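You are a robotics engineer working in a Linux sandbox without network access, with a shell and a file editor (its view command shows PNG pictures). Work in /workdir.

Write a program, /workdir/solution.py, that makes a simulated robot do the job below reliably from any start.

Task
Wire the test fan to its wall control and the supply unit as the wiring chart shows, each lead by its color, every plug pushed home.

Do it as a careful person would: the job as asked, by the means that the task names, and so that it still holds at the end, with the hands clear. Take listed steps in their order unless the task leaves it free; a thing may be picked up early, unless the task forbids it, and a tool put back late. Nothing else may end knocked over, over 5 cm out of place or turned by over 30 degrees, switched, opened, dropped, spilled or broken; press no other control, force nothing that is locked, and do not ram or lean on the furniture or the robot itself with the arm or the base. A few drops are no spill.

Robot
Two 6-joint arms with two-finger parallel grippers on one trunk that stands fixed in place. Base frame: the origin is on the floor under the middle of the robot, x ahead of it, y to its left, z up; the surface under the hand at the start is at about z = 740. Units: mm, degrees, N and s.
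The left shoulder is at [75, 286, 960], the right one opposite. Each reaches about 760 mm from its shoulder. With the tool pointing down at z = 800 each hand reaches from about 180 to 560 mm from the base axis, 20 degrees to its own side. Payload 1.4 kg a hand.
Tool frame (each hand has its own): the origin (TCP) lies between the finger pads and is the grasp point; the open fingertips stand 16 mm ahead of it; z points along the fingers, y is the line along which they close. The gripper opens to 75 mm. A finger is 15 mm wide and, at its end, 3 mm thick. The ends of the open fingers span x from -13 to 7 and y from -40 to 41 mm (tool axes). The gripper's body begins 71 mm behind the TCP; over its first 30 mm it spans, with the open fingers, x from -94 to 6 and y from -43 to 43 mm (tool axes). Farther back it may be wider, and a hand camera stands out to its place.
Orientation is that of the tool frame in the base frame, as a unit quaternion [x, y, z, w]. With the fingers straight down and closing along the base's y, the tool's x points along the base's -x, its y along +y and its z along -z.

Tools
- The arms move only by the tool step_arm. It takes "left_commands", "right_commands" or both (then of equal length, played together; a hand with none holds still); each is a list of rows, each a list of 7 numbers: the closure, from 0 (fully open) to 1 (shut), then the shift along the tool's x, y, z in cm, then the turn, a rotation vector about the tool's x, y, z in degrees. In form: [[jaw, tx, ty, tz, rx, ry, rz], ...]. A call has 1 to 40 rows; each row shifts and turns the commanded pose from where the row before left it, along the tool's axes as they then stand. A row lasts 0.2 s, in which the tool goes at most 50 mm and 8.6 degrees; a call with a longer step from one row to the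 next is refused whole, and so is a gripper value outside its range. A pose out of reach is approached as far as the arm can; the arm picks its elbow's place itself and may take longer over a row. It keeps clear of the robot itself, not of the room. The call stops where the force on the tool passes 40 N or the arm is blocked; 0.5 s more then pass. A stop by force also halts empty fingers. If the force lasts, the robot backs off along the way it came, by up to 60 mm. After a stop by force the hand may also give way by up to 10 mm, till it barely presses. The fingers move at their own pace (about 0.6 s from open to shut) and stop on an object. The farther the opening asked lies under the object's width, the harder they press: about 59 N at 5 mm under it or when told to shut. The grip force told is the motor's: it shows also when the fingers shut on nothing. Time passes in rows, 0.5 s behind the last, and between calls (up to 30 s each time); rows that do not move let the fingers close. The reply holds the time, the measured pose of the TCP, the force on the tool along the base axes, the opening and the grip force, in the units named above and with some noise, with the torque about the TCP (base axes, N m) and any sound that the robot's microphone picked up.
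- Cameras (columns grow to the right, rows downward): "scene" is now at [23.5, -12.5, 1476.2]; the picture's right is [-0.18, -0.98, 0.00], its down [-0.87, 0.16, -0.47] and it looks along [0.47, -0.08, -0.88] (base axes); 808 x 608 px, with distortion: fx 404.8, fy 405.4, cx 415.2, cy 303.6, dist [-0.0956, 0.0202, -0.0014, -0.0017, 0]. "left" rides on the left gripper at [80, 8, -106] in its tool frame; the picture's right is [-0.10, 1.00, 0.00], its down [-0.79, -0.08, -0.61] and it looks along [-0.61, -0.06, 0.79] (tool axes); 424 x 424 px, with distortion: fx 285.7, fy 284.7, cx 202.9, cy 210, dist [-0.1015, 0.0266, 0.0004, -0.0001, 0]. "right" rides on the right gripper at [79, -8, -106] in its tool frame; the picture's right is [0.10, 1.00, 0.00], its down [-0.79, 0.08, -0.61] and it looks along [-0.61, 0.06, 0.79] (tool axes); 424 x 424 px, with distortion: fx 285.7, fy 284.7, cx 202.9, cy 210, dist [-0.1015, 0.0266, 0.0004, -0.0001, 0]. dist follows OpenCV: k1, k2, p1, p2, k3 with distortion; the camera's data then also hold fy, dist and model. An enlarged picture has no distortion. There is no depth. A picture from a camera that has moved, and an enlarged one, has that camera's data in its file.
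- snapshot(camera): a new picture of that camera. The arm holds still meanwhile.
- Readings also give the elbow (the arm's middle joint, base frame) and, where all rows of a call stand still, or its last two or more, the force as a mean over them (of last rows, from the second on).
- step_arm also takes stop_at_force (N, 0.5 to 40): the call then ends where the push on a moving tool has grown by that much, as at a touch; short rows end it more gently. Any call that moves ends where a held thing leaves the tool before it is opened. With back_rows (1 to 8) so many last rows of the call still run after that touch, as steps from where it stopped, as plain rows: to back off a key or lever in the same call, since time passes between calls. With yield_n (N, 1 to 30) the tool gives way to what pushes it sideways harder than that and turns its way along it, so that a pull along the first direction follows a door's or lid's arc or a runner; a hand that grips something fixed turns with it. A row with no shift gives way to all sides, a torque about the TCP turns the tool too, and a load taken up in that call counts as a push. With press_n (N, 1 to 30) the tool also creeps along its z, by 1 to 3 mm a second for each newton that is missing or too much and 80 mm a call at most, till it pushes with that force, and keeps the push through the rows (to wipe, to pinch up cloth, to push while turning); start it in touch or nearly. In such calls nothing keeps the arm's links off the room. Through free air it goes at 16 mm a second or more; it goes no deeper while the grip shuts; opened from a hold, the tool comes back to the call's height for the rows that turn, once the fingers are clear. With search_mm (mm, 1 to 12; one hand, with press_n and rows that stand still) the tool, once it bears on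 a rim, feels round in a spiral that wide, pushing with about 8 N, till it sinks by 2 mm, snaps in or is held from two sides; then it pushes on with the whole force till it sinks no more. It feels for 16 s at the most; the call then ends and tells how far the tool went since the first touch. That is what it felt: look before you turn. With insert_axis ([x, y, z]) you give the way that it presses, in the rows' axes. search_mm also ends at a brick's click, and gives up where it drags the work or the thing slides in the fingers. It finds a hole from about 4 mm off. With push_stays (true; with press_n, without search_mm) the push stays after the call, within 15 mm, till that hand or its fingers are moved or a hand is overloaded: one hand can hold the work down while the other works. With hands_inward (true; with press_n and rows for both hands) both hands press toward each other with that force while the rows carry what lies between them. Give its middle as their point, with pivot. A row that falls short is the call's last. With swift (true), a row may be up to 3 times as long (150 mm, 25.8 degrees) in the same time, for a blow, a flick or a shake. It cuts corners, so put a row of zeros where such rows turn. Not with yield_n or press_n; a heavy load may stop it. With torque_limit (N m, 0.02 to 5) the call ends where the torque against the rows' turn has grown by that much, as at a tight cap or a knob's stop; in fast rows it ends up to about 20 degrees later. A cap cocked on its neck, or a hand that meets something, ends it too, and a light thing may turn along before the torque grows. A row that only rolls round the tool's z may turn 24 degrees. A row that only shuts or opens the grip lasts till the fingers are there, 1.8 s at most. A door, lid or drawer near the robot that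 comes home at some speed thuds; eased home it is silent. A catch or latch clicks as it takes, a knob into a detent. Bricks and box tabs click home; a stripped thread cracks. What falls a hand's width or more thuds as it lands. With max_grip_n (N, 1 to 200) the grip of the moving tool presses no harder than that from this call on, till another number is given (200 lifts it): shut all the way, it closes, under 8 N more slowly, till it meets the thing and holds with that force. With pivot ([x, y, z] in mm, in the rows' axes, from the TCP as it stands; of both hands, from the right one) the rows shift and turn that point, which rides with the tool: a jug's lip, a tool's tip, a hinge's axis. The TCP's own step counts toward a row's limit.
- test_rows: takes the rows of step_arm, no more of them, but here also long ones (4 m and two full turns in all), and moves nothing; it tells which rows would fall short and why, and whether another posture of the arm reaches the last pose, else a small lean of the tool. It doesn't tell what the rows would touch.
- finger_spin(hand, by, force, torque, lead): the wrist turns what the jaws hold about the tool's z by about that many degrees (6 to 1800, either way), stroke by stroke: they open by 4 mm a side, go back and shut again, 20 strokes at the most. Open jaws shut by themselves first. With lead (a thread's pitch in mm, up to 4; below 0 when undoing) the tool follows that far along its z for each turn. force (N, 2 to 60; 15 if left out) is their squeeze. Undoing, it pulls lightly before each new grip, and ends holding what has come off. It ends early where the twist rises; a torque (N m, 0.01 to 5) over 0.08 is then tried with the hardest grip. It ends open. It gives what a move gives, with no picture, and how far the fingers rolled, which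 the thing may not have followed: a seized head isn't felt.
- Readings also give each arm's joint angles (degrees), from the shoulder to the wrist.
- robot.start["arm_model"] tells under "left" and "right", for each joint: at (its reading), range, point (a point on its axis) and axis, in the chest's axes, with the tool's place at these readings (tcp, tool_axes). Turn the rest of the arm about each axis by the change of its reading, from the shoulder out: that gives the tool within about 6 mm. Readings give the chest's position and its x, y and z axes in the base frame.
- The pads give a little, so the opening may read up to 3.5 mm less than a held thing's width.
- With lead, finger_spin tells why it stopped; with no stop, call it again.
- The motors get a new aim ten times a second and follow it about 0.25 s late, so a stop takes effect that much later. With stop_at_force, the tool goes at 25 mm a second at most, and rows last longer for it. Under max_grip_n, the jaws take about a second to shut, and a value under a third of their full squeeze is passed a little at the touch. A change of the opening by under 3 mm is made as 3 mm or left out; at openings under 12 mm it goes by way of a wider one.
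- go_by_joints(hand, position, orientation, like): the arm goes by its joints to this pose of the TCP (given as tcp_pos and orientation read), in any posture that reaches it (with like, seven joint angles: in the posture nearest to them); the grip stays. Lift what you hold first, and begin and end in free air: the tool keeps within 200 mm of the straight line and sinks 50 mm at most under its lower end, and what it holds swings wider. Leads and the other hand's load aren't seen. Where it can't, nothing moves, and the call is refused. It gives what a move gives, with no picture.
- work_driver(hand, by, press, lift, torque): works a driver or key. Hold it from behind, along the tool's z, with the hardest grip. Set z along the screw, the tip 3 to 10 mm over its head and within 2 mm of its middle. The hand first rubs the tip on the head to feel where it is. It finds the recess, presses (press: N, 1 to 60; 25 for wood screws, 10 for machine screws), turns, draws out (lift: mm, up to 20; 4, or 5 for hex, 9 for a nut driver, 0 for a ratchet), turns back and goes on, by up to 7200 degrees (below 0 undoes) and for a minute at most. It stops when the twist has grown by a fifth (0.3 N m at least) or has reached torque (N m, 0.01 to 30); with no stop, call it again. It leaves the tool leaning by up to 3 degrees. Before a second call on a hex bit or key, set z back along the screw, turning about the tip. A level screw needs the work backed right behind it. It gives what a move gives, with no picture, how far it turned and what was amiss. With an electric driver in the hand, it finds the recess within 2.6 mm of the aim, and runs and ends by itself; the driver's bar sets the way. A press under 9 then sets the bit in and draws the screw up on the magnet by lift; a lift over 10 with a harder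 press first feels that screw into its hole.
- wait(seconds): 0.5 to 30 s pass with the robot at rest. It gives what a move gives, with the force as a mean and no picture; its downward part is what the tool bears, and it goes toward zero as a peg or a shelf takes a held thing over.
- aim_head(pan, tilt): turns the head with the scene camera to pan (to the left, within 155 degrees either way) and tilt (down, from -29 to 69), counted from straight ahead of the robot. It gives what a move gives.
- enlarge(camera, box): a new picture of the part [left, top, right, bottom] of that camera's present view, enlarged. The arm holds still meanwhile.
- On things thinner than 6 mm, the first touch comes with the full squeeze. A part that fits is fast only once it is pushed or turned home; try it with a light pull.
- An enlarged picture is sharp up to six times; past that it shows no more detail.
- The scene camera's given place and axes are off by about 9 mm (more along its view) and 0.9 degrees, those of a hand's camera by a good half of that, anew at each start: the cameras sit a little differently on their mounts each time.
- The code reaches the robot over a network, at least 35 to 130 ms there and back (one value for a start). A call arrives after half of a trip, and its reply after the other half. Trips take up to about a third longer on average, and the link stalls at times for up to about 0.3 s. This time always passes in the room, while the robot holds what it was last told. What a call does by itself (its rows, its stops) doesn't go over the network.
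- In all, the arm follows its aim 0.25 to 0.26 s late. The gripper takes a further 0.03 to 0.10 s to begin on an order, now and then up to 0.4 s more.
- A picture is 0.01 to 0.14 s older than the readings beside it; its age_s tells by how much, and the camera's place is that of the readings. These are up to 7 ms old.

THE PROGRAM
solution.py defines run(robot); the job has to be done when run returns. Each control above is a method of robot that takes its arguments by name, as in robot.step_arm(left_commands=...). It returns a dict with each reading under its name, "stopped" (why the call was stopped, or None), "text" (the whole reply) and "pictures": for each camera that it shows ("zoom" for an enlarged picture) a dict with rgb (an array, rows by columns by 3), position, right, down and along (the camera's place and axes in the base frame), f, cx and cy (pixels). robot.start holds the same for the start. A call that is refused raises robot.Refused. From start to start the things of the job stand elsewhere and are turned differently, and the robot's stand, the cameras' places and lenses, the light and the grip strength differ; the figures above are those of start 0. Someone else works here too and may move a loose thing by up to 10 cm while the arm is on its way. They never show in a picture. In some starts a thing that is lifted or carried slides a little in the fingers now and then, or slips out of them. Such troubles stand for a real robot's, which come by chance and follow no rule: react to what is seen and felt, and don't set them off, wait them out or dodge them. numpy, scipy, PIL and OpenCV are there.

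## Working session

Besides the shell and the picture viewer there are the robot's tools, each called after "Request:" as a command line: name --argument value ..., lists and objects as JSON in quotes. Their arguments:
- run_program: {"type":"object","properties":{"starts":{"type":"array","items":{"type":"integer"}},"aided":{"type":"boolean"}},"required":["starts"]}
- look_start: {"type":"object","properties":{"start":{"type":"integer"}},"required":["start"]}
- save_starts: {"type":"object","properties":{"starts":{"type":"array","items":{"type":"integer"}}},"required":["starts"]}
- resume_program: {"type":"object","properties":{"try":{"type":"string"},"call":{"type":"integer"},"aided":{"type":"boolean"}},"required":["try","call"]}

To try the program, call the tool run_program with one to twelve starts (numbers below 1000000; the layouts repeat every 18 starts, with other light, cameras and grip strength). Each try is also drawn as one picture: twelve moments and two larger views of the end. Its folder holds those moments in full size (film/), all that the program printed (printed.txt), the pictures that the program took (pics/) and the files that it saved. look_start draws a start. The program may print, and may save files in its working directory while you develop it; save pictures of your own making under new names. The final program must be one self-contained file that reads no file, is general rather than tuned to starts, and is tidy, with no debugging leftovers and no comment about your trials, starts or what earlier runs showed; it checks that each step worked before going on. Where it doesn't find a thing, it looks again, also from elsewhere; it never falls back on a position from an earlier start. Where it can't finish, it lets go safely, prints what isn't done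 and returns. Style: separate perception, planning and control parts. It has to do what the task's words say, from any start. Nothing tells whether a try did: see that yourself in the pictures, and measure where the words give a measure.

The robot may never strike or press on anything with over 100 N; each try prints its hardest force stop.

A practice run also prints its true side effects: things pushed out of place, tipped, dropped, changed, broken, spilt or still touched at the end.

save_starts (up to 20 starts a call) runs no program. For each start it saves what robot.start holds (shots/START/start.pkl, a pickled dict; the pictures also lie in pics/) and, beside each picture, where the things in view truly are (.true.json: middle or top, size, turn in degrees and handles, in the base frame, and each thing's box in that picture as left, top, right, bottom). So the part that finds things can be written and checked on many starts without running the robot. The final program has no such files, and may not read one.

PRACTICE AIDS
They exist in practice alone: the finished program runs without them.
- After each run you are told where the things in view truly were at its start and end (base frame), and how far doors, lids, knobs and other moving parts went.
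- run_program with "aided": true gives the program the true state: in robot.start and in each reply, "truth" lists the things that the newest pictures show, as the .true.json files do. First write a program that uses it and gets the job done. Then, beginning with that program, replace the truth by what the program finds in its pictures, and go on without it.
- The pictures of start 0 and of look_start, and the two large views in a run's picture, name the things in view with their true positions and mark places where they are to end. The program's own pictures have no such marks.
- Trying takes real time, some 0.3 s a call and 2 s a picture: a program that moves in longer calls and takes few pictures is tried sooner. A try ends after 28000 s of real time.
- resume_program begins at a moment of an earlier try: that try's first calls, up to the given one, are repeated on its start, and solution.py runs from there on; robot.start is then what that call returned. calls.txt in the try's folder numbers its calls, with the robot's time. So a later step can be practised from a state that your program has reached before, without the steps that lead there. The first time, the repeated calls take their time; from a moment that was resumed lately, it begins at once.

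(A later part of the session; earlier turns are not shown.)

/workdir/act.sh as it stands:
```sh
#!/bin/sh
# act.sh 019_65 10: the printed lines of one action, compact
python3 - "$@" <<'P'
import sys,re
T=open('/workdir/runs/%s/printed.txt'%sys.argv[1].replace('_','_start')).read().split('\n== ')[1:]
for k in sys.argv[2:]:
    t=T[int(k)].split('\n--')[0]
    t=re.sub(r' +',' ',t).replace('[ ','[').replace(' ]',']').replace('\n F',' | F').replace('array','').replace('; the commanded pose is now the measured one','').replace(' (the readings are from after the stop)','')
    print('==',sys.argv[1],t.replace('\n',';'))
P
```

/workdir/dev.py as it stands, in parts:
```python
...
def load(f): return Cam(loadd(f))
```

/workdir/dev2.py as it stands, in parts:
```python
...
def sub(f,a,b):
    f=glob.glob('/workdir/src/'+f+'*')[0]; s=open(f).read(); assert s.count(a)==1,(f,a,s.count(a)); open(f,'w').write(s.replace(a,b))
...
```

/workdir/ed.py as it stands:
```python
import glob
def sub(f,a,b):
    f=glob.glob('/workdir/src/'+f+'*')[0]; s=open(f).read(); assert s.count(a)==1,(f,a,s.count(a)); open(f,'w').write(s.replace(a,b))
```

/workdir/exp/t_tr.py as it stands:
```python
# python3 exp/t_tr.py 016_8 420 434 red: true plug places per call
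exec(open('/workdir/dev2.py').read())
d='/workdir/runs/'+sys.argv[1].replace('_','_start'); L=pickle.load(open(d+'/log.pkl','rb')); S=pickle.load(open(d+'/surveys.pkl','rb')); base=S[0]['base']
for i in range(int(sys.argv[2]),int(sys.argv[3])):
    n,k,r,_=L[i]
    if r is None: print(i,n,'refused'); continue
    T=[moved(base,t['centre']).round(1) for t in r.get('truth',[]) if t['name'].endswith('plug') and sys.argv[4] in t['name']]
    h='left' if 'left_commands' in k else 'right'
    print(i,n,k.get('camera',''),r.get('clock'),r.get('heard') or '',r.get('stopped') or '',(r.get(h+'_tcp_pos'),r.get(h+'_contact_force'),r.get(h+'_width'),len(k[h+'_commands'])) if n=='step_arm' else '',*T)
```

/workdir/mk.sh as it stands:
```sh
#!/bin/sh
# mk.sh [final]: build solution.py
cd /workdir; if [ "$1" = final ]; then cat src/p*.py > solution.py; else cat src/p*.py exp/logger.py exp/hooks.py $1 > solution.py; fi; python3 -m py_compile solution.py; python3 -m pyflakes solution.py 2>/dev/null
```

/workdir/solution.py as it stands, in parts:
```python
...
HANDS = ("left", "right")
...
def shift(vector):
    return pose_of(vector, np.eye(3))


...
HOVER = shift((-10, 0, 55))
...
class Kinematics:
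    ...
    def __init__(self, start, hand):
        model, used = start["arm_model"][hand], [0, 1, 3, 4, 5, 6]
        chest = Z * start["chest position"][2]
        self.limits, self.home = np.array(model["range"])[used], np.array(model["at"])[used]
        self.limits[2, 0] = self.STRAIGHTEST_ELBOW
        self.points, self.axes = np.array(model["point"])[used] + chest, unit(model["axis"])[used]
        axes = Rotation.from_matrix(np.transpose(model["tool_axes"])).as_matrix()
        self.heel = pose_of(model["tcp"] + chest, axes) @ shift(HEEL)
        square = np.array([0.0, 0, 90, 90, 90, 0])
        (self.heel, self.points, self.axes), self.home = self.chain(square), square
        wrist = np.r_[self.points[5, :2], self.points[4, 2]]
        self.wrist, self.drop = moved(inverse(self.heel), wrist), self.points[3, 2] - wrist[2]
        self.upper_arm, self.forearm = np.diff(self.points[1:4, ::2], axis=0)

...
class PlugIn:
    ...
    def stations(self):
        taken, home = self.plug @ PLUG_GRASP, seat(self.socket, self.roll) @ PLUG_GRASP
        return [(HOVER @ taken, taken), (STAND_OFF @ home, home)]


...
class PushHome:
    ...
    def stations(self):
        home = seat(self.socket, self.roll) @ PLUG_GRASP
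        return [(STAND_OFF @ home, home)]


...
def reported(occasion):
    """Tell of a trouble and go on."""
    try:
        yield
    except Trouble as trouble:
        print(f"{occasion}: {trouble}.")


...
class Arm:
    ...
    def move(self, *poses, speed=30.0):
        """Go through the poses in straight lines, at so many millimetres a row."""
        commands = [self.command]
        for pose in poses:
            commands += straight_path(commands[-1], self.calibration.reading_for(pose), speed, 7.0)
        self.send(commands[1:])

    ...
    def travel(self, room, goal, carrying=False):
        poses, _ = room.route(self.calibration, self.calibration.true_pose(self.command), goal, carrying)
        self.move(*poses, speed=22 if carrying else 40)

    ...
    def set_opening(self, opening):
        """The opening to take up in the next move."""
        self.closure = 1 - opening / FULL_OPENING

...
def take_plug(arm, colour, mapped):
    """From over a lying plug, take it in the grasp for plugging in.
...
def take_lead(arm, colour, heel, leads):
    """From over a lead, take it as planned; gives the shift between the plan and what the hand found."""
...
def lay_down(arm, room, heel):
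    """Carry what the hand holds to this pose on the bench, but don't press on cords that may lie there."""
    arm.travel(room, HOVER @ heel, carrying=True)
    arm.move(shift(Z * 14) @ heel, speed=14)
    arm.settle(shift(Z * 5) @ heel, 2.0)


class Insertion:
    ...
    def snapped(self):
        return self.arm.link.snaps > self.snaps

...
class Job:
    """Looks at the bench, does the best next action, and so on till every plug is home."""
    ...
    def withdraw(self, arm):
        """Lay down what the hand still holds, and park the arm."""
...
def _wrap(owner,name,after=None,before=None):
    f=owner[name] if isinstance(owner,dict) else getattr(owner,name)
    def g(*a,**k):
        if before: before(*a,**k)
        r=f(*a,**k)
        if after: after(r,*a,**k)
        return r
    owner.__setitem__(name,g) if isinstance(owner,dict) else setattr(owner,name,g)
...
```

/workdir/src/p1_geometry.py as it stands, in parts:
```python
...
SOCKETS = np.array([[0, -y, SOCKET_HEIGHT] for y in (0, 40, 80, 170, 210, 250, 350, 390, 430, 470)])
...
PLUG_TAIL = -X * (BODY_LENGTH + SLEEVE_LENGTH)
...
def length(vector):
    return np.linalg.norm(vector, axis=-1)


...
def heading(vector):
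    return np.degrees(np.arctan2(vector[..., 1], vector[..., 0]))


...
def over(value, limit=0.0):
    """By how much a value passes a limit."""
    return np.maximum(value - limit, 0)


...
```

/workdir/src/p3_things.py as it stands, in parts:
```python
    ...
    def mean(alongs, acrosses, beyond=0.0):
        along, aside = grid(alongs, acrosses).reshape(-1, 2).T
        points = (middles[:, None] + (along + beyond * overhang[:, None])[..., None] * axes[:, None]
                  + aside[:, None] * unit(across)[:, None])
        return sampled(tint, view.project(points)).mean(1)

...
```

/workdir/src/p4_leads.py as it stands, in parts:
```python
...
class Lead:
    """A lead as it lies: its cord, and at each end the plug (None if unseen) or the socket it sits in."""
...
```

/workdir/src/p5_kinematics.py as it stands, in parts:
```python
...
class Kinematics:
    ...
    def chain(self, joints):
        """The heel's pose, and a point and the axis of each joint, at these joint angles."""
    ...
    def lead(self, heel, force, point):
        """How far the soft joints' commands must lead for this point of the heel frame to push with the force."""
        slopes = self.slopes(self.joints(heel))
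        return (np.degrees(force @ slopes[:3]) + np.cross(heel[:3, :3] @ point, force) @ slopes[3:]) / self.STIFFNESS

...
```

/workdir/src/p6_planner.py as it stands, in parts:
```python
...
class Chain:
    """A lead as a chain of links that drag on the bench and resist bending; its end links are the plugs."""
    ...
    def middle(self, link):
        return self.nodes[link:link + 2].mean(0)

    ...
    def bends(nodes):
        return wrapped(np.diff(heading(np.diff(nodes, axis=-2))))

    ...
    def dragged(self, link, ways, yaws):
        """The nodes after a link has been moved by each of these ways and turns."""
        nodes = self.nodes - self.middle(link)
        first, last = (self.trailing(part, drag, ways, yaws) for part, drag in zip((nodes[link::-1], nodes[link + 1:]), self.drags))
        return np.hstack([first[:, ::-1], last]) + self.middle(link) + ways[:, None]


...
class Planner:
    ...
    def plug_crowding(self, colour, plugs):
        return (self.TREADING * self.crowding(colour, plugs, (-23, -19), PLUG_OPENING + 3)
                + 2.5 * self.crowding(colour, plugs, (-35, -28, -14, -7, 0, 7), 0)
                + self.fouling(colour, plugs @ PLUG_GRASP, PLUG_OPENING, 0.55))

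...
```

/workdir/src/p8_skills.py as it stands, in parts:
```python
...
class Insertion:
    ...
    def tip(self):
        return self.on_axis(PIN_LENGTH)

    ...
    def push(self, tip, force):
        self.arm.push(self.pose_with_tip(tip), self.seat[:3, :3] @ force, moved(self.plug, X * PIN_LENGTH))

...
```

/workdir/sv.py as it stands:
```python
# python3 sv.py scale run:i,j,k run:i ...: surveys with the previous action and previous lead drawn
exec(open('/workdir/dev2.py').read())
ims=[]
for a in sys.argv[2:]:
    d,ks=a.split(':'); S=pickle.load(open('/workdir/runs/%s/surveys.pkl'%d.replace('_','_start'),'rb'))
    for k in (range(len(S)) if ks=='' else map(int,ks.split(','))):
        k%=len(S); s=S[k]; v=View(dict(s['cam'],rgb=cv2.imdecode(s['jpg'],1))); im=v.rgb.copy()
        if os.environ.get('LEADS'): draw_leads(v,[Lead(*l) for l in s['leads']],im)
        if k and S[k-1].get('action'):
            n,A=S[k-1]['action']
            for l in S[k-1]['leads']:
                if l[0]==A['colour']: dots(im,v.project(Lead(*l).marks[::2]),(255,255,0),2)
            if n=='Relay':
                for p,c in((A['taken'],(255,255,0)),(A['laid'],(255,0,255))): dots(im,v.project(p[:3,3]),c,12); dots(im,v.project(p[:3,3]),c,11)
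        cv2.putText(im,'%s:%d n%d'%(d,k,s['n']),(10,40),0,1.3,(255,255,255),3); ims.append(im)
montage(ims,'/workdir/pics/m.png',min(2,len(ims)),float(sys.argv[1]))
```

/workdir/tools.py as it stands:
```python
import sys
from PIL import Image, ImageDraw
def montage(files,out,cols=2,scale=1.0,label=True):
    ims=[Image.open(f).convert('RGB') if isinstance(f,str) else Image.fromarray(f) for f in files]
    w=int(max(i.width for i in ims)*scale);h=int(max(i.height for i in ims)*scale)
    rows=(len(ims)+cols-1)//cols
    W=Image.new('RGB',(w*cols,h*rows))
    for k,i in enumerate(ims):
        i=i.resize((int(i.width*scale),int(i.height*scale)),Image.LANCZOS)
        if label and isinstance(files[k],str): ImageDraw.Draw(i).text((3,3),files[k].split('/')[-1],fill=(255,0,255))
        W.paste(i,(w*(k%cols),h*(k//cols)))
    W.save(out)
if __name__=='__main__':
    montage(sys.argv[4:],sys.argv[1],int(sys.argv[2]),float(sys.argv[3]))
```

View /workdir/pics/m.png

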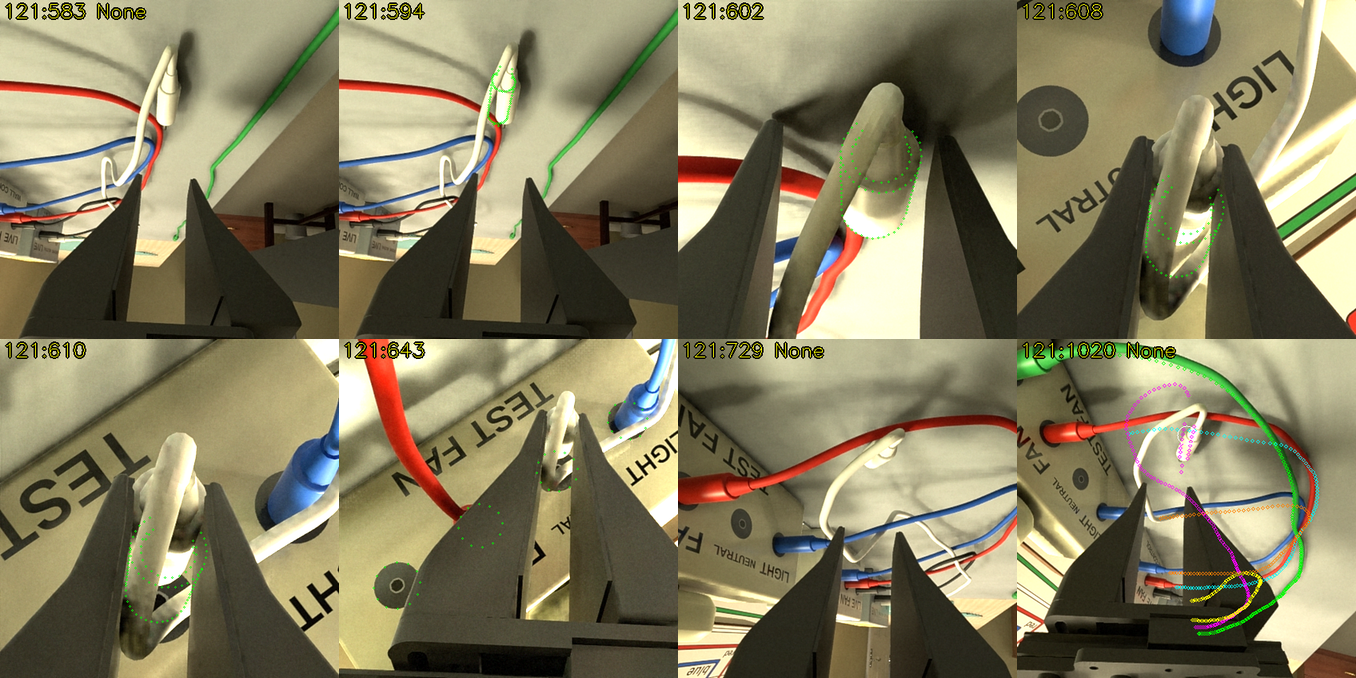

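```bash
cd /workdir; cat exp/t_seat.py; python3 exp/t_seat.py 021 | tail -14; python3 exp/t_tr.py 021_117 205 900 blue | awk 'NR<12 || NR%60==0' | cut -c1-150; cat src/p4_leads.py
```

```text
# python3 exp/t_seat.py RUN: true depth of each seated plug through time
exec(open('/workdir/dev2.py').read())
for d in sorted(glob.glob('/workdir/runs/%s*'%sys.argv[1].replace('_','_start')),key=lambda d:int(d.split('start')[1])):
    L=pickle.load(open(d+'/log.pkl','rb')); S=pickle.load(open(d+'/surveys.pkl','rb')); base=S[0]['base']
    TT=[(i,r[2]['truth']) for i,r in enumerate(L) if r[2] and r[1].get('camera')=='scene' and 'truth' in r[2]]
    get=lambda T:[t for t in T if t['name'].endswith('plug') and t['centre'][2]>778]
    T=max((T for _,T in TT[-6:]),key=lambda T:len(get(T)))
    Q=moved(base,[t['centre'] for t in get(T)]); N=[t['name'].split()[0] for t in get(T)]
    W=SOCKETS[[(length(SOCKETS-q)+1e3*(np.array(WIRING)!=n)).argmin() for q,n in zip(Q,N)]]-12*X
    a,b=(Q-Q.mean(0))@(1,1j,0),(W-W.mean(0))@(1,1j,0); yaw=np.degrees(np.angle(np.sum(b*a.conj())))
    true=level_pose(W.mean(0),yaw)@shift(-Q.mean(0))@base; H={}
    for i,T in TT:
        for t in get(T):
            c=moved(true,t['centre']); j=int(length(SOCKETS-12*X-c).argmin()); g=round(-12-c[0],1)
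            if not H.get(j) or abs(H[j][-1][1]-g)>.3: H.setdefault(j,[]).append((i,float(g)))
    print(os.path.basename(d),{j:H[j] for j in sorted(H) if len(H[j])>1 or H[j][0][1]>.8})
021_start113 {}
021_start114 {}
021_start115 {}
021_start116 {}
021_start117 {5: [(217, 0.9)]}
021_start119 {7: [(591, 7.0), (626, -0.0)]}
021_start121 {}
021_start122 {}
021_start123 {7: [(728, 8.0), (755, 0.0)]}
021_start125 {7: [(700, 5.0), (724, 0.0)]}
021_start127 {}
021_start145 {}
205 enlarge right None    [  -4.8 -243.3   44. ] [   0.8 -343.3   45. ]
206 step_arm  240.9   ([514.2, -108.5, 797.0], [-11.8, 9.2, 0.8], 10.9, 2) [  -3.8 -243.3   44. ] [   0.8 -343.3   45. ]
207 enlarge right None    [  -3.8 -243.3   44. ] [   0.8 -343.3   45. ]
208 step_arm  242.0   ([514.7, -108.8, 796.7], [-24.2, -1.5, 1.2], 10.9, 2) [  -3.8 -243.3   44. ] [   0.8 -343.3   45. ]
209 enlarge right None    [  -3.8 -243.3   44. ] [   0.8 -343.3   45. ]
210 step_arm  243.1 snap  ([518.0, -108.7, 796.9], [-27.1, -5.1, 1.4], 10.9, 2) [  -0.8 -243.3   44. ] [   0.8 -343.3   45. ]
211 step_arm  244.7   ([515.5, -107.1, 795.7], [1.1, 6.7, -1.5], 10.9, 5) [  -0.8 -243.3   44. ] [   0.8 -343.3   45. ]
212 step_arm  245.7   ([514.7, -106.5, 794.5], [-1.7, 1.3, 2.7], 10.9, 2) [  -0.8 -243.3   44. ] [   0.8 -343.3   45. ]
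213 step_arm  247.1   ([514.7, -106.2, 794.8], [-2.4, -1.5, 0.2], 18.8, 2) [  -0.8 -243.3   44. ] [   0.8 -343.3   45. ]
214 step_arm  248.5   ([501.8, -97.6, 801.9], [2.7, 0.3, -0.4], 18.8, 4) [  -0.8 -243.3   44. ] [   0.8 -343.3   45. ]
215 step_arm  249.8   ([462.8, -98.3, 841.4], [0.5, -1.3, -0.7], 18.8, 4) [  -0.8 -243.3   44. ] [   0.8 -343.3   45. ]
264 step_arm  311.7   ([452.8, 2.5, 757.6], [-4.4, -1.7, 3.7], 23.8, 1) [  -0.8 -243.3   44. ] [   0.8 -343.3   45. ]
324 step_arm  368.6   ([457.6, -355.9, 756.6], [1.2, 0.3, 4.0], 24.1, 1) [  -0.8 -243.3   45. ] [   0.8 -343.3   45. ]
384 step_arm  425.6   ([475.7, 250.7, 769.0], [3.5, -1.3, 1.3], 24.1, 1) [  -0.8 -243.3   45. ] [   0.8 -343.3   45. ]
444 enlarge left None    [  -0.8 -243.3   45. ] [   0.8 -343.3   45. ]
504 step_arm  550.9   ([450.6, -124.3, 807.4], [7.0, 3.6, -2.2], 2.0, 4) [  -0.8 -243.3   45. ] [   0.8 -343.3   45. ]
564 step_arm  626.8   ([351.8, -338.2, 811.4], [3.1, 0.4, -2.6], 10.9, 11) [  -0.8 -243.3   45. ] [   0.8 -343.3   45. ]
624 step_arm  697.7   ([488.2, -283.1, 793.6], [-2.2, 0.2, 2.8], 10.9, 1) [  -0.8 -243.3   45. ] [   0.8 -343.3   45. ]
684 step_arm  751.1   ([351.6, 189.6, 763.5], [-0.5, 0.0, 2.7], 23.8, 1) [  -0.8 -243.3   45. ] [   0.8 -343.3   45. ]
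744 step_arm  801.2   ([406.9, -341.2, 767.5], [0.1, 0.7, 0.8], 23.8, 2) [  -0.8 -243.3   45. ] [   0.8 -343.3   45. ]
804 step_arm  852.5   ([438.2, 163.2, 766.9], [1.6, -0.3, 1.2], 23.8, 1) [  -0.8 -243.3   45. ] [   0.8 -343.3   45. ]
864 enlarge right None    [  -0.8 -243.3   45. ] [   0.8 -343.3   45. ]
MAP_SCALE = 1.5  # pixels a millimetre


def top_view(views):
    """One view straight down on the bench, put together from views taken from one place."""
    eye = views[0].pose[:3, 3]
    places = grid(np.arange(UNIT_DEPTH + 40, BENCH_FRONT - 30, -1 / MAP_SCALE),
                  np.arange(BENCH_LEFT + 30, BENCH_RIGHT - 10, -1 / MAP_SCALE), [0])[:, :, 0]
    total, weights = 0, 1e-6
    for view in views:
        pixels = view.project(places)
        weight = np.clip(np.minimum(pixels, view.size - 1 - pixels).min(-1, keepdims=True), 0, 60)
        total, weights = total + weight * sampled(view.rgb, pixels), weights + weight
    cy, cx, _ = (places[0, 0] - eye) * MAP_SCALE
    return View(dict(rgb=np.uint8(np.rint(total / weights)), f=MAP_SCALE * eye[2], cx=cx, cy=cy,
                     position=eye, right=-Y, down=-X, along=-Z))


@dataclass
class Lead:
    """A lead as it lies: its cord, and at each end the plug (None if unseen) or the socket it sits in."""
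    colour: str
    cord: np.ndarray
    plugs: tuple = (None, None)
    sockets: tuple = (None, None)

    @property
    def loose(self):
        return [end for end in (0, 1) if self.sockets[end] is None]

    @property
    def marks(self):
        """Points all over what of it lies on the bench."""
        body = grid(np.arange(-1, -BODY_LENGTH, -CORD_STEP), (-3.5, 3.5), [0]).reshape(-1, 3)
        pin = np.outer((0.5, 1), X * PIN_LENGTH)
        return np.concatenate([self.cord] + [moved(plug, [*body, *pin]) for plug in self.plugs if plug is not None])


def arc_lengths(path):
    return np.r_[0, np.cumsum(length(np.diff(path, axis=0)))]


class LeadFinder:
    """Finds the plugs and the cord of one lead in a top view, by the lead's tint.

    Worths are in millimetres of cord seen. Where the bench doesn't show, the cord may go on unseen.
    """
    BENDS = np.array([0, 6, -6, 14, -14, 26, -26, 45, -45])
    TRAILS_KEPT = 400

    def __init__(self, view, colour, tint, bench_shows, known_plugs):
        self.view, self.colour, self.tint = view, colour, tint
        self.vacant = view.beside(plug_solid(plug, 3) for plug in known_plugs)
        cover = blurred(tint, 1.2 * MAP_SCALE)
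        self.gains = 0.4 + 0.6 * cover - ramp(cover, 0.4, 0.15) * (0.6 + 2 * np.float32(bench_shows))

    def lying_plug(self, middle, yaw):
        """The plug near this place and heading that best has the tint and the outline of one: (worth, pose)."""
        _, plug = search_plug(self.view, self.tint, middle, 4, 1, yaw + np.arange(-8, 9, 4))
        changes = grid(np.arange(-9, 9.1), np.arange(-4.5, 4.6, 0.75), [0], [0], np.arange(-9, 10, 3)).reshape(-1, 5)
        middles = moved(plug, PLUG_PIVOT + changes[:, :3] + level_way(changes[:, 4]) * BODY_LENGTH / 4)
        worths = (200 * plug_scores(self.view, self.tint, middles, heading(plug[:3, 0]) + changes[:, 4])
                  + 7.5 * edge_scores(self.view, self.view.beside([]), plug, changes, 1.5, PLUG_SILHOUETTE))
        return worths.max() - {"white": 150, "black": 190}.get(self.colour, 220), changed_plug(plug, changes[worths.argmax()])

    def lying_plugs(self):
        """(worth, pose) of what may be a lying plug, each way round, best first."""
        view, thickness, plugs = self.view, blurred(self.tint, 4 * MAP_SCALE), []
        while len(plugs) < 36 and thickness.max() > 0.25:
            pixel = cv2.minMaxLoc(thickness)[3]
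            cv2.circle(thickness, pixel, int(16 * MAP_SCALE), 0, -1)
            _, rough = search_plug(view, self.tint, view.at_height(pixel, BODY_RADIUS)[0], 10, 2.5, np.arange(0, 360, 10))
            plugs += [self.lying_plug(body_middle(rough), heading(rough[:3, 0]) + flip) for flip in (0, 180)]
        return sorted(((worth, plug) for worth, plug in plugs
                       if worth > 0 and sampled(self.vacant, view.project(body_middle(plug))) > 0.5), key=lambda plug: -plug[0])

    def tail(self, plug):
        """Where on the bench a plug's cord seems to begin."""
        return self.view.at_height(self.view.project(moved(plug, PLUG_TAIL)), CORD_RADIUS)[0]

    def trails(self, start, yaws):
        """The best smooth trails from a place, as they grow step by step: (worths, points, headings at their ends)."""
        worths, trails, yaws = np.zeros(len(yaws)), np.tile(start, (len(yaws), 1, 1)), np.array(yaws)
        while trails.shape[1] * CORD_STEP < CORD_LENGTHS[self.colour] + 30:
            yaws = (yaws[:, None] + self.BENDS).ravel()
            parents = np.arange(len(yaws)) // len(self.BENDS)
            places = trails[parents, -1] + CORD_STEP * level_way(yaws)
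            gains = CORD_STEP * sampled(self.gains, self.view.project(places))
            retraced = (np.abs((trails[:, :-4] - trails[:, -1:]) @ (1, 1j, 0)) < 9).any(1)
            worths = (worths[:, None] - (self.BENDS / 16) ** 2).ravel() + np.where(retraced[parents], np.minimum(gains, -1), gains)
            order = np.argsort(-worths)
            _, firsts = np.unique((places[:, :2] // 2.5 @ (1e5, 1e2) + yaws % 360 // 15)[order], return_index=True)
            kept = order[np.sort(firsts)[:self.TRAILS_KEPT]]
            worths, trails, yaws = worths[kept], np.hstack([trails[parents[kept]], places[kept, None]]), yaws[kept]
            yield worths, trails, yaws

    def follow(self, start, yaws, plugs):
        """Follow the cord from a place to one of these plugs, or as far as it shows: (worth, cord, the plug there)."""
        ends, tails = [], [self.tail(plug) for _, plug in plugs]
        for worths, trails, yaws in self.trails(start, yaws):
            ends.append((worths[0], trails[0].copy(), None))
            missing = CORD_LENGTHS[self.colour] - trails.shape[1] * CORD_STEP
            for tail, (worth, plug) in zip(tails, plugs):
                totals = (worths + worth + 30 - over(missing, 30) / 2 - over(-missing) - (length(trails[:, -1] - tail) / 2) ** 2
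                          - (wrapped(yaws - heading(plug[:3, 0])) / 12) ** 2)
                ends.append((totals.max(), trails[totals.argmax()].copy(), plug))
        return max(ends, key=lambda end: end[0])

    def raised(self, cord, seated_ends):
        """The cord as it truly runs: from a socket it comes down to the bench in a long arch."""
        arcs, eye = arc_lengths(cord), self.view.pose[:3, 3]
        heights = np.interp(np.min([arcs + np.inf, arcs, arcs[-1] - arcs][:seated_ends + 1], 0), *CORD_ARCH)
        return eye + (cord - eye) * ((eye[2] - heights) / (eye[2] - CORD_RADIUS))[:, None]

    def find(self, sockets):
        """The lead, which sits in these sockets; None if it doesn't show."""
        seated = [(1e3, shift(SOCKETS[socket])) for socket in sockets]
        plugs, ways = seated[1:] or self.lying_plugs(), []
        for worth, first in seated[:1] or plugs[:4]:
            more, cord, last = self.follow(self.tail(first), [heading(-first[:3, 0])], plugs)
            ways.append((worth + more, cord, first, last))
        if not ways:
            middle = self.view.at_height(cv2.minMaxLoc(blurred(self.tint, 8 * MAP_SCALE) * self.tint)[3], CORD_RADIUS)[0]
            _, cord, _ = self.follow(middle, range(0, 360, 15), [])
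            ways.append((*self.follow(cord[-1], range(0, 360, 15), []), None))
        worth, cord, *ends = max(ways, key=lambda way: way[0])
        if CORD_STEP * sampled(self.tint, self.view.project(cord)).sum() < 50:
            return None
        cord = self.raised(ndimage.gaussian_filter1d(cord, 1.5, axis=0, mode="nearest"), len(sockets))
        ends[:len(sockets)] = [None] * len(sockets)
        return Lead(self.colour, cord, tuple(ends), (*sockets, None, None)[:2])


def find_leads(view, unhidden, filled):
    """The leads in a top view; filled gives the colour in each socket that holds a plug."""
    bare = bare_bench(view) * unhidden * view.rgb.any(2)
    shades, leads = tints(view.rgb, bare > 0.5, MAP_SCALE), []
    plugs = [shift(SOCKETS[socket]) for socket in filled]
    for colour in shades:  # black comes last, as the other plugs' shadows look like its own plugs
        others = np.max([shades[other] for other in shades if other != colour], 0)
        finder = LeadFinder(view, colour, shades[colour] * bare, bare * (1 - others), plugs)
        lead = finder.find([socket for socket in filled if filled[socket] == colour])
        if lead is not None:
            leads.append(lead)
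            plugs += [plug for plug in lead.plugs if plug is not None]
    return leads


def sight_leads(view, free, leads, colour, spot, reach):
    """By what way the leads around a spot lie off their mapped places, as a hand camera sees them.

    None if the lead of this colour isn't there.
    """
    shades = tints(view.rgb, (free * bare_bench(view)) > 0.5, view.pixels_per_mm(spot))
    span = np.linspace(-reach, reach, 41)
    ways, covers = grid(span, span, [0]).reshape(-1, 3), {}
    for lead in leads:
        weights = np.exp(-0.5 * (length(lead.marks - spot) / (reach + 5)) ** 2)
        pixels = view.project(lead.marks + ways[:, None])
        shows = view.contains(pixels) * sampled(free, pixels)
        shade = blurred(shades[lead.colour], 1.2 * view.pixels_per_mm(spot))
        covers[lead.colour] = (shows * (sampled(shade, pixels) - 0.3)) @ weights * CORD_STEP / (2.5 * (reach + 5))
    best = np.argmax(covers[colour] + sum(covers.values()) - 0.2 * (length(ways) / reach) ** 2)
    return ways[best] if covers[colour][best] > 0.05 else None
```

```bash
cd /workdir && cat > /tmp/e.py <<'EOF'
import sys; sys.path.insert(0,'/workdir')
from ed import sub
sub('p8','''                if force < self.FIRM:
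                    self.push(X * (self.tip[0] + 4), X * min(force + 5, self.FIRM) + steering)
                return
''','''                return self.push(X * (self.tip[0] + 4), X * np.clip(self.FIRM, force + 2, force + 5) + steering)
''')
sub('p6','''                cost = crossing + self.plug_crowding(lead.colour, plug) + length(way) / 40 + 30 * self.tried[PlugIn, socket]
''','''                cost = crossing + self.plug_crowding(lead.colour, plug) + length(way) / 40 + 30 * self.tried[PlugIn, socket] ** 3
                cost += 4 * over(Chain.curl(chain.nodes, end), 100)
''')
sub('p6','''        bend = np.abs(Chain.bends(nodes[:, -6:] if end else nodes[:, :6]).sum(1))
        return np.min(costs, 0) + self.plug_crowding(lead.colour, plugs).mean(1) + 4 * over(bend, self.BEND_KEPT)
''','''        return np.min(costs, 0) + self.plug_crowding(lead.colour, plugs).mean(1) + 4 * over(Chain.curl(nodes, end), self.BEND_KEPT)
''')
sub('p6','''    def trailing(self, nodes''','''    @staticmethod
    def curl(nodes, end):
        """By how much the cord turns just behind the plug at this end."""
        return np.abs(Chain.bends(nodes[..., -6:, :] if end else nodes[..., :6, :]).sum(-1))

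    def trailing(self, nodes''')
EOF
python3 /tmp/e.py
cat > exp/t_curl.py <<'EOF'
# curl of the plug's end before each PlugIn, and what came of it
exec(open('/workdir/dev2.py').read())
import re
R=[]
for d in sorted(glob.glob('/workdir/runs/0[12][0-9]_*')):
    if os.path.basename(d)<'019' or not os.path.exists(d+'/surveys.pkl'): continue
    S=pickle.load(open(d+'/surveys.pkl','rb')); T=open(d+'/printed.txt').read().split('\n== ')[1:]
    A=[s for s in S if s.get('action')]
    for k,(s,t) in enumerate(zip(A,T)):
        n,a=s['action']
        if n!='PlugIn': continue
        l=[Lead(*l) for l in s['leads'] if l[0]==a['colour']][0]; e=[p is not None and np.allclose(p,a['plug']) for p in l.plugs].index(True)
        ch=Chain(l); link=e*(len(ch.nodes)-2); way=(SOCKETS[a['socket']]+PLUG_TAIL/2-ch.middle(link))*(1,1,0)
        N=ch.dragged(link,way[None],-heading(a['plug'][None,:3,0]))
        R.append((Chain.curl(ch.nodes,e),Chain.curl(N,e)[0],Chain.bends(N[0]).sum(),os.path.basename(d)+':%d'%k,'ok' if 'LEFT %d snapped'%a['socket'] in t else 'FAIL'))
print(len(R),np.percentile([r[0] for r in R],[50,90,97]),np.percentile([r[1] for r in R],[50,90,97]))
for r in sorted(R,reverse=True)[:26]: print('%.0f %.0f %.0f %s %s'%r)
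EOF
python3 exp/t_curl.py; cat exp/logger.py; sed -n 1,3p runs/020_start109/calls.txt | cut -c1-200; sed -n 278,286p runs/020_start109/calls.txt | cut -c1-120
```

```text
392 [  6.65  25.72 193.62] [ 42.02  85.8  262.42]
368 412 543 019_start77:3 ok
367 412 543 019_start77:2 FAIL
196 264 -191 021_start121:25 FAIL
196 264 -191 021_start121:33 FAIL
196 264 -191 021_start121:28 FAIL
196 264 -191 021_start121:24 FAIL
196 264 -191 021_start121:22 FAIL
195 264 -191 021_start121:31 FAIL
194 262 -191 021_start121:13 FAIL
194 262 -191 021_start121:32 FAIL
194 262 -191 021_start121:30 FAIL
194 262 -191 021_start121:23 FAIL
194 261 -191 021_start121:26 FAIL
194 262 -191 021_start121:21 FAIL
193 261 -191 021_start121:29 FAIL
191 261 -191 021_start121:16 FAIL
191 261 -191 021_start121:15 FAIL
191 261 -191 021_start121:14 FAIL
172 292 -183 021_start121:12 FAIL
171 291 -183 021_start121:11 FAIL
136 83 -105 019_start77:10 FAIL
116 68 -153 020_start109:28 ok
110 45 -148 020_start109:19 FAIL
107 52 -147 020_start109:18 FAIL
105 45 -148 020_start109:20 FAIL
94 82 -156 020_start109:27 FAIL

import pickle as _pickle, time as _time, traceback as _tb
np.set_printoptions(precision=2,suppress=True,linewidth=200)
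class Logged:
    def __init__(s,robot): s._r=robot; s.start=robot.start; s.Refused=robot.Refused; s.log=[]; s.truth=robot.start.get('truth')
    def __getattr__(s,name):
        def f(**k):
            try: r=getattr(s._r,name)(**k)
            except s.Refused: s.log.append((name,k,None,None)); raise
            if 'truth' in r: s.truth=r['truth']
            s.log.append((name,k,{a:(b if a!='pictures' else {c:{x:y for x,y in d.items() if x!='rgb'} for c,d in b.items()}) for a,b in r.items()},None))
            return r
        return f
    def save(s): _pickle.dump(s.log,open('log.pkl','wb')); _pickle.dump(dict(s.start),open('start.pkl','wb'))
1 3.5 s step_arm
2 7.6 s step_arm
3 7.7 s snapshot
278 337.7 s enlarge
279 337.9 s enlarge
280 338.0 s enlarge
281 338.1 s enlarge
282 346.3 s test_rows
283 349.3 s step_arm
284 349.4 s snapshot
285 351.8 s step_arm
286 352.6 s step_arm
```

```bash
cd /workdir && sed -i 's/\[:26\]/[26:44]/' exp/t_curl.py && python3 exp/t_curl.py | tr '\n' ';'; grep -n "curl" src/p6_planner.py | cut -c1-150; grep -n "misses" src/*.py | cut -c1-170
```

```text
392 [  6.65  25.72 193.62] [ 42.02  85.8  262.42];71 25 176 021_start114:10 ok;60 55 179 019_start65:4 ok;40 43 -72 019_start60:11 ok;39 127 -58 020_start88:4 ok;39 67 190 021_start116:19 ok;37 73 99 021_start145:2 ok;36 11 166 021_start122:20 ok;33 72 276 020_start91:10 ok;31 9 -175 021_start127:13 ok;29 11 -180 021_start122:3 ok;28 60 -189 019_start70:2 ok;27 5 -183 021_start117:3 ok;26 1 -183 019_start73:4 ok;26 74 93 021_start127:3 ok;25 2 179 021_start114:2 ok;24 40 -101 019_start76:16 FAIL;24 43 101 019_start76:18 ok;24 85 92 019_start70:5 ok;170:    def curl(nodes, end):
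274:        return np.min(costs, 0) + self.plug_crowding(lead.colour, plugs).mean(1) + 4 * over(Chain.curl(nodes, end), self.BEND_KEPT)
286:                cost += 4 * over(Chain.curl(chain.nodes, end), 100)
src/p6_planner.py:119:        self.tried, self.misses, self.latest = Counter(), [], None
src/p6_planner.py:215:        self.tried, self.misses, self.latest = history.tried, history.misses, history.latest
src/p6_planner.py:316:            cost += sum(30 for place in self.misses if length(place - spot) < 30)
src/p9_job.py:99:            self.history.misses.append(action.taken[:3, 3])
```

```bash
cd /workdir && cat > /tmp/e.py <<'EOF'
import sys; sys.path.insert(0,'/workdir')
from ed import sub
sub('p6','cost += 4 * over(Chain.curl(chain.nodes, end), 100)','cost += 5 * over(Chain.curl(chain.nodes, end), 50)')
sub('p6','''    def note(self, action):
''','''    def missed(self, spot):
        return sum(length(place - spot) < 30 for place in self.misses)

    def note(self, action):
''')
sub('p6','self.tried, self.misses, self.latest = history.tried, history.misses, history.latest','self.tried, self.missed, self.latest = history.tried, history.missed, history.latest')
sub('p6','cost += sum(30 for place in self.misses if length(place - spot) < 30)','cost += 30 * self.missed(spot) ** 2')
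sub('p8','''def take_plug(arm, colour, mapped):
    """From over a lying plug, take it in the grasp for plugging in.
''','''def take_plug(arm, colour, mapped, sure):
    """From over a lying plug, take it in the grasp for plugging in; if the map is sure, even unseen.
''')
sub('p8','        elif plug is mapped:\n','        elif plug is mapped and not sure:\n')
sub('p8','''def take_lead(arm, colour, heel, leads):
    """From over a lead, take it as planned; gives the shift between the plan and what the hand found."""
    found = np.eye(4)
    for height, reach, needed in ((55, 30, True), (18, 10, False)):
''','''def take_lead(arm, colour, heel, leads, sure):
    """From over a lead, take it as planned; gives the shift between the plan and what the hand found."""
    found = np.eye(4)
    for height, reach, needed in ((55, 30, not sure), (18, 10, False)):
''')
sub('p9','''    def relay(self, arm, action):
        arm.set_opening(action.opening)
        arm.travel(self.room, HOVER @ action.taken)
        try:
            found = take_lead(arm, action.colour, action.taken, self.leads)
            arm.move(shift(Z * 35) @ arm.pose, speed=12)
            lay_down(arm, self.room, found @ action.laid)
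        except Trouble:
            self.history.misses.append(action.taken[:3, 3])
            raise
        finally:
''','''    def seen_before(self, heel):
        """Whether the lead still lies where it was missed, so that nobody has moved it and the map is sure."""
        return self.history.missed(heel[:3, 3]) > 0

    def relay(self, arm, action):
        arm.set_opening(action.opening)
        arm.travel(self.room, HOVER @ action.taken)
        try:
            found = take_lead(arm, action.colour, action.taken, self.leads, self.seen_before(action.taken))
            arm.move(shift(Z * 35) @ arm.pose, speed=12)
            lay_down(arm, self.room, found @ action.laid)
        finally:
''')
sub('p9','''        (above, _), (before, _) = action.stations
''','''        (above, taken), (before, _) = action.stations
''')
sub('p9','take_plug(arm, action.colour, action.plug)','take_plug(arm, action.colour, action.plug, self.seen_before(taken))')
sub('p9','''        arm = self.arms[action.hand]
        self.history.note(action)
        try:
            with reported(f"With the {action.colour} lead"):
                {PlugIn: self.plug_in, PushHome: self.push_home, Relay: self.relay}[type(action)](arm, action)
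        finally:
            self.withdraw(arm)
''','''        arm, (_, taken) = self.arms[action.hand], action.stations[0]
        self.history.note(action)
        try:
            {PlugIn: self.plug_in, PushHome: self.push_home, Relay: self.relay}[type(action)](arm, action)
        except Trouble as trouble:
            print(f"With the {action.colour} lead: {trouble}.")
            self.history.misses.append(taken[:3, 3])
        finally:
            self.withdraw(arm)
''')
EOF
python3 /tmp/e.py
cat > exp/resume.py <<'EOF'

Job.MOST_ACTIONS=8
_run2=run
def run(robot):
    import ast
    class R:
        Refused=robot.Refused
        def __getattr__(s,n): return getattr(robot,n)
    r=R(); r.start=dict(robot.wait(seconds=.5)); r.start['arm_model']=_MODEL
    r.start['pictures']={h:robot.snapshot(camera=h)['pictures'][h] for h in HANDS}
    _wrap(Job,'__init__',after=lambda x,j,*a:j.snapped.update(range(10)))
    _run2(r)
EOF
cat > mkr.sh <<'EOF'
#!/bin/sh
# mkr.sh 020_109 N: build for resume_program with N actions
cd /workdir; ./mk.sh exp/resume.py
python3 - $1 $2 >> solution.py <<'EOP'
import pickle,sys,json
m=pickle.load(open('runs/%s/start.pkl'%sys.argv[1].replace('_','_start'),'rb'))['arm_model']
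print('_MODEL=%r\nJob.MOST_ACTIONS=%s'%(json.loads(json.dumps(m,default=lambda a:a.tolist())),sys.argv[2]))
EOP
python3 -m py_compile solution.py
EOF
chmod +x mkr.sh; ./mkr.sh 020_109 6; tail -c 300 solution.py
```

```text
, 0.8894, 0.0], [-0.4572, 0.8894, 0.0], [-0.8893, -0.4572, -0.0092], [0.0061, 0.0083, -0.9999]], 'slides': [False, False, False, False, False, False, False], 'tcp': [296.0, -155.3, 34.8], 'tool_axes': [[-1.0, -0.0015, -0.0061], [-0.0015, 1.0, 0.0083], [0.0061, 0.0083, -0.9999]]}}
Job.MOST_ACTIONS=6
```

Request:
resume_program --try "020_start109" --call 281 --aided true

```text
start 109: the program ran to its end; ended at 636 s after 264 calls; force stops 2, the hardest at 40 N; side effects: none; picture: runs/022_start109/film.png
truly, at the start (base frame, mm): green test lead middle [292.0, -128.0, 742.0]; green lead plug middle [264.0, 202.0, 746.0], turned -173.0 degrees; green lead plug middle [320.0, -458.0, 746.0], turned -170.0 degrees; white test lead middle [338.0, -72.0, 742.0]; white lead plug middle [314.0, 218.0, 746.0], turned -24.0 degrees; white lead plug middle [365.0, -362.0, 746.0], turned -168.0 degrees; red test lead middle [361.0, 69.0, 743.0]; red lead plug middle [449.0, 284.0, 746.0], turned 175.0 degrees; red lead plug middle [194.0, -78.0, 717.0], turned 9.0 degrees; black test lead middle [366.0, -203.0, 746.0]; black lead plug middle [256.0, -35.0, 752.0], turned -175.0 degrees; black lead plug middle [480.0, -369.0, 746.0], turned 34.0 degrees; blue test lead middle [435.0, -24.0, 744.0]; blue lead plug middle [365.0, 163.0, 746.0], turned -159.0 degrees; blue lead plug middle [463.0, -221.0, 746.0], turned 1.0 degrees; wiring chart middle [672.0, -12.0, 873.0], turned -91.0 degrees
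truly, at the end (base frame, mm): green test lead middle [289.0, -128.0, 742.0]; green lead plug middle [264.0, 202.0, 746.0], turned -105.0 degrees; green lead plug middle [320.0, -457.0, 746.0], turned -165.0 degrees; white test lead middle [334.0, -74.0, 742.0]; white lead plug middle [309.0, 212.0, 746.0], turned 175.0 degrees; white lead plug middle [364.0, -361.0, 746.0], turned -170.0 degrees; red test lead middle [371.0, -123.0, 759.0]; red lead plug middle [483.0, -25.0, 785.0], turned 92.0 degrees; red lead plug middle [483.0, -245.0, 785.0], turned 90.0 degrees; black test lead middle [434.0, -263.0, 744.0]; black lead plug middle [358.0, -81.0, 746.0], turned -148.0 degrees; black lead plug middle [444.0, -460.0, 746.0], turned -8.0 degrees; blue test lead middle [358.0, -12.0, 747.0]; blue lead plug middle [339.0, 186.0, 746.0], turned 1.0 degrees; blue lead plug middle [415.0, -203.0, 746.0], turned -161.0 degrees
```

```bash
cd /workdir; python3 sm.py 022 | cut -c1-1200; ./act.sh 022_109 1 | tail -c 900; ./mkr.sh 021_121 6
```

```text
## 022_start109 | 0/31 [{8: 4.0}]Hl8 <plug slipped out of the fingers> NOT 8.3 | 1/54 [{8: 4.0}]Hr8 <right force on the tool passed its limit at 40 N (the readin> | 2/111 r8 20N 22N ok | 3/183 ~l-blue | 4/213 ~r-blue | 5/241 ~l-blue <fingers missed the blue lead>
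1.8] rear [-0.7 -0.5] lag 36 | F [12. 0.1 0.1] ; 67 d 11.0 [-0.3 2.] rear [-0.7 -0.2] lag 49 | F [15. 0.1 0.1] ; 69 d 11.0 [-0.4 2.] rear [-1. -0.] lag 60 | F [18. 0.3 0.1] ; 71 d 11.8 [-0.4 2.] rear [-0.9 -0.3] lag 68 | F [20. 0.4 0.1] ; 73 d 11.7 [-0.4 2.] rear [-0.9 -0.3] lag 77 | F [22. 0.6 0.2] ; 75 d 11.5 [-0.2 1.9] rear [-0.8 -0.2] lag 84 | F [24. 0.7 0.2] ; 77 d 11.3 [-0.3 1.9] rear [-0.9 -0.2] lag 90 | F [26. 0.8 0.2] ; 79 d 11.2 [-0.2 2.] rear [-0.8 -0.1] lag 96 | F [28. 0.8 0.2] ; 81 d 11.1 [-0.1 2.] rear [-0.8 -0.1] lag 103 | F [30. 0.9 0.2] ; 83 d 11.9 [-0.4 1.8] rear [-1. -0.5] lag 108;At socket 9: the right arm didn't get there: stopped in row 2 (right hand): the force on the tool passed its limit at 40 N.; 87 d 8.6 [0. 1.1] rear [-1.5 0.2] lag 0 | F [-4.5 -0. -0.]  | F [-9. -0. -0.]  | F [-12. -0. -0.]  | F [-15. -0. -0.]  | F [-18. -0. -0.] ; gaps - - - - -1.5 - - - - -
```

Request:
resume_program --try "021_start121" --call 579 --aided true

```text
start 121: the program ran to its end; ended at 840 s after 175 calls; force stops 0; side effects: none; picture: runs/023_start121/film.png
truly, at the start (base frame, mm): green test lead middle [258.0, 56.0, 742.0]; green lead plug middle [258.0, 387.0, 746.0], turned -179.0 degrees; green lead plug middle [258.0, -275.0, 746.0], turned -168.0 degrees; white test lead middle [332.0, 98.0, 744.0]; white lead plug middle [332.0, 380.0, 746.0], turned -8.0 degrees; white lead plug middle [468.0, -111.0, 747.0], turned -119.0 degrees; red test lead middle [372.0, 197.0, 743.0]; red lead plug middle [395.0, 437.0, 746.0], turned -6.0 degrees; red lead plug middle [355.0, -43.0, 746.0], turned 180.0 degrees; black test lead middle [369.0, -17.0, 743.0]; black lead plug middle [388.0, 184.0, 746.0], turned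 -14.0 degrees; black lead plug middle [348.0, -217.0, 746.0], turned -23.0 degrees; blue test lead middle [451.0, 61.0, 743.0]; blue lead plug middle [463.0, 262.0, 746.0], turned 178.0 degrees; blue lead plug middle [440.0, -140.0, 746.0], turned -2.0 degrees; wiring chart middle [699.0, 112.0, 873.0], turned -100.0 degrees
truly, at the end (base frame, mm): green test lead middle [257.0, 56.0, 742.0]; green lead plug middle [258.0, 387.0, 746.0], turned -178.0 degrees; green lead plug middle [258.0, -275.0, 746.0], turned -171.0 degrees; white test lead middle [349.0, 131.0, 767.0]; white lead plug middle [483.0, 245.0, 785.0], turned 90.0 degrees; white lead plug middle [324.0, 86.0, 749.0], turned 158.0 degrees; red test lead middle [378.0, -4.0, 764.0]; red lead plug middle [483.0, 75.0, 785.0], turned -91.0 degrees; red lead plug middle [483.0, -145.0, 785.0], turned -90.0 degrees; black test lead middle [394.0, 136.0, 770.0]; black lead plug middle [483.0, 205.0, 785.0], turned 92.0 degrees; black lead plug middle [483.0, 115.0, 785.0], turned 90.0 degrees; blue test lead middle [378.0, -18.0, 763.0]; blue lead plug middle [483.0, 35.0, 785.0], turned 91.0 degrees; blue lead plug middle [483.0, -65.0, 785.0], turned 87.0 degrees
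```

```bash
cd /workdir; python3 sm.py 023 | cut -c1-1200; grep -a "^== " runs/023_start121/printed.txt; LEADS=1 python3 sv.py 0.5 023_121:0,1,2,3,4,6
```

```text
## 023_start121 | 0/31 ~r-white | 1/63 ~r-white | 2/90 ~r-white | 3/119 [white:241S?]~r-white <UNSEEN> | 4/131 [white:241S?]~r-white <UNSEEN> | 5/143 [white:241S?]~r-white
== 31 t661 Relay right white at [-131. -309.] op 17 lean [0. 0.] by [ -3. 171.] yaw -125
== 63 t700 Relay right white at [-218.  -87.] op 17 lean [ 0. 12.] by [  52. -159.] yaw -25
== 90 t734 Relay right white at [-192. -208.] op 24 lean [0. 0.] by [-28.  16.] yaw -125
== 119 t770 Relay right white at [-140. -216.] op 17 lean [-15.  12.] by [-77. 121.] yaw -25
== 131 t785 Relay right white at [-136. -169.] op 17 lean [-15. -12.] by [-50.  80.] yaw -0
== 143 t802 Relay right white at [-130. -101.] op 17 lean [-30.   0.] by [ 1. 39.] yaw 25
```

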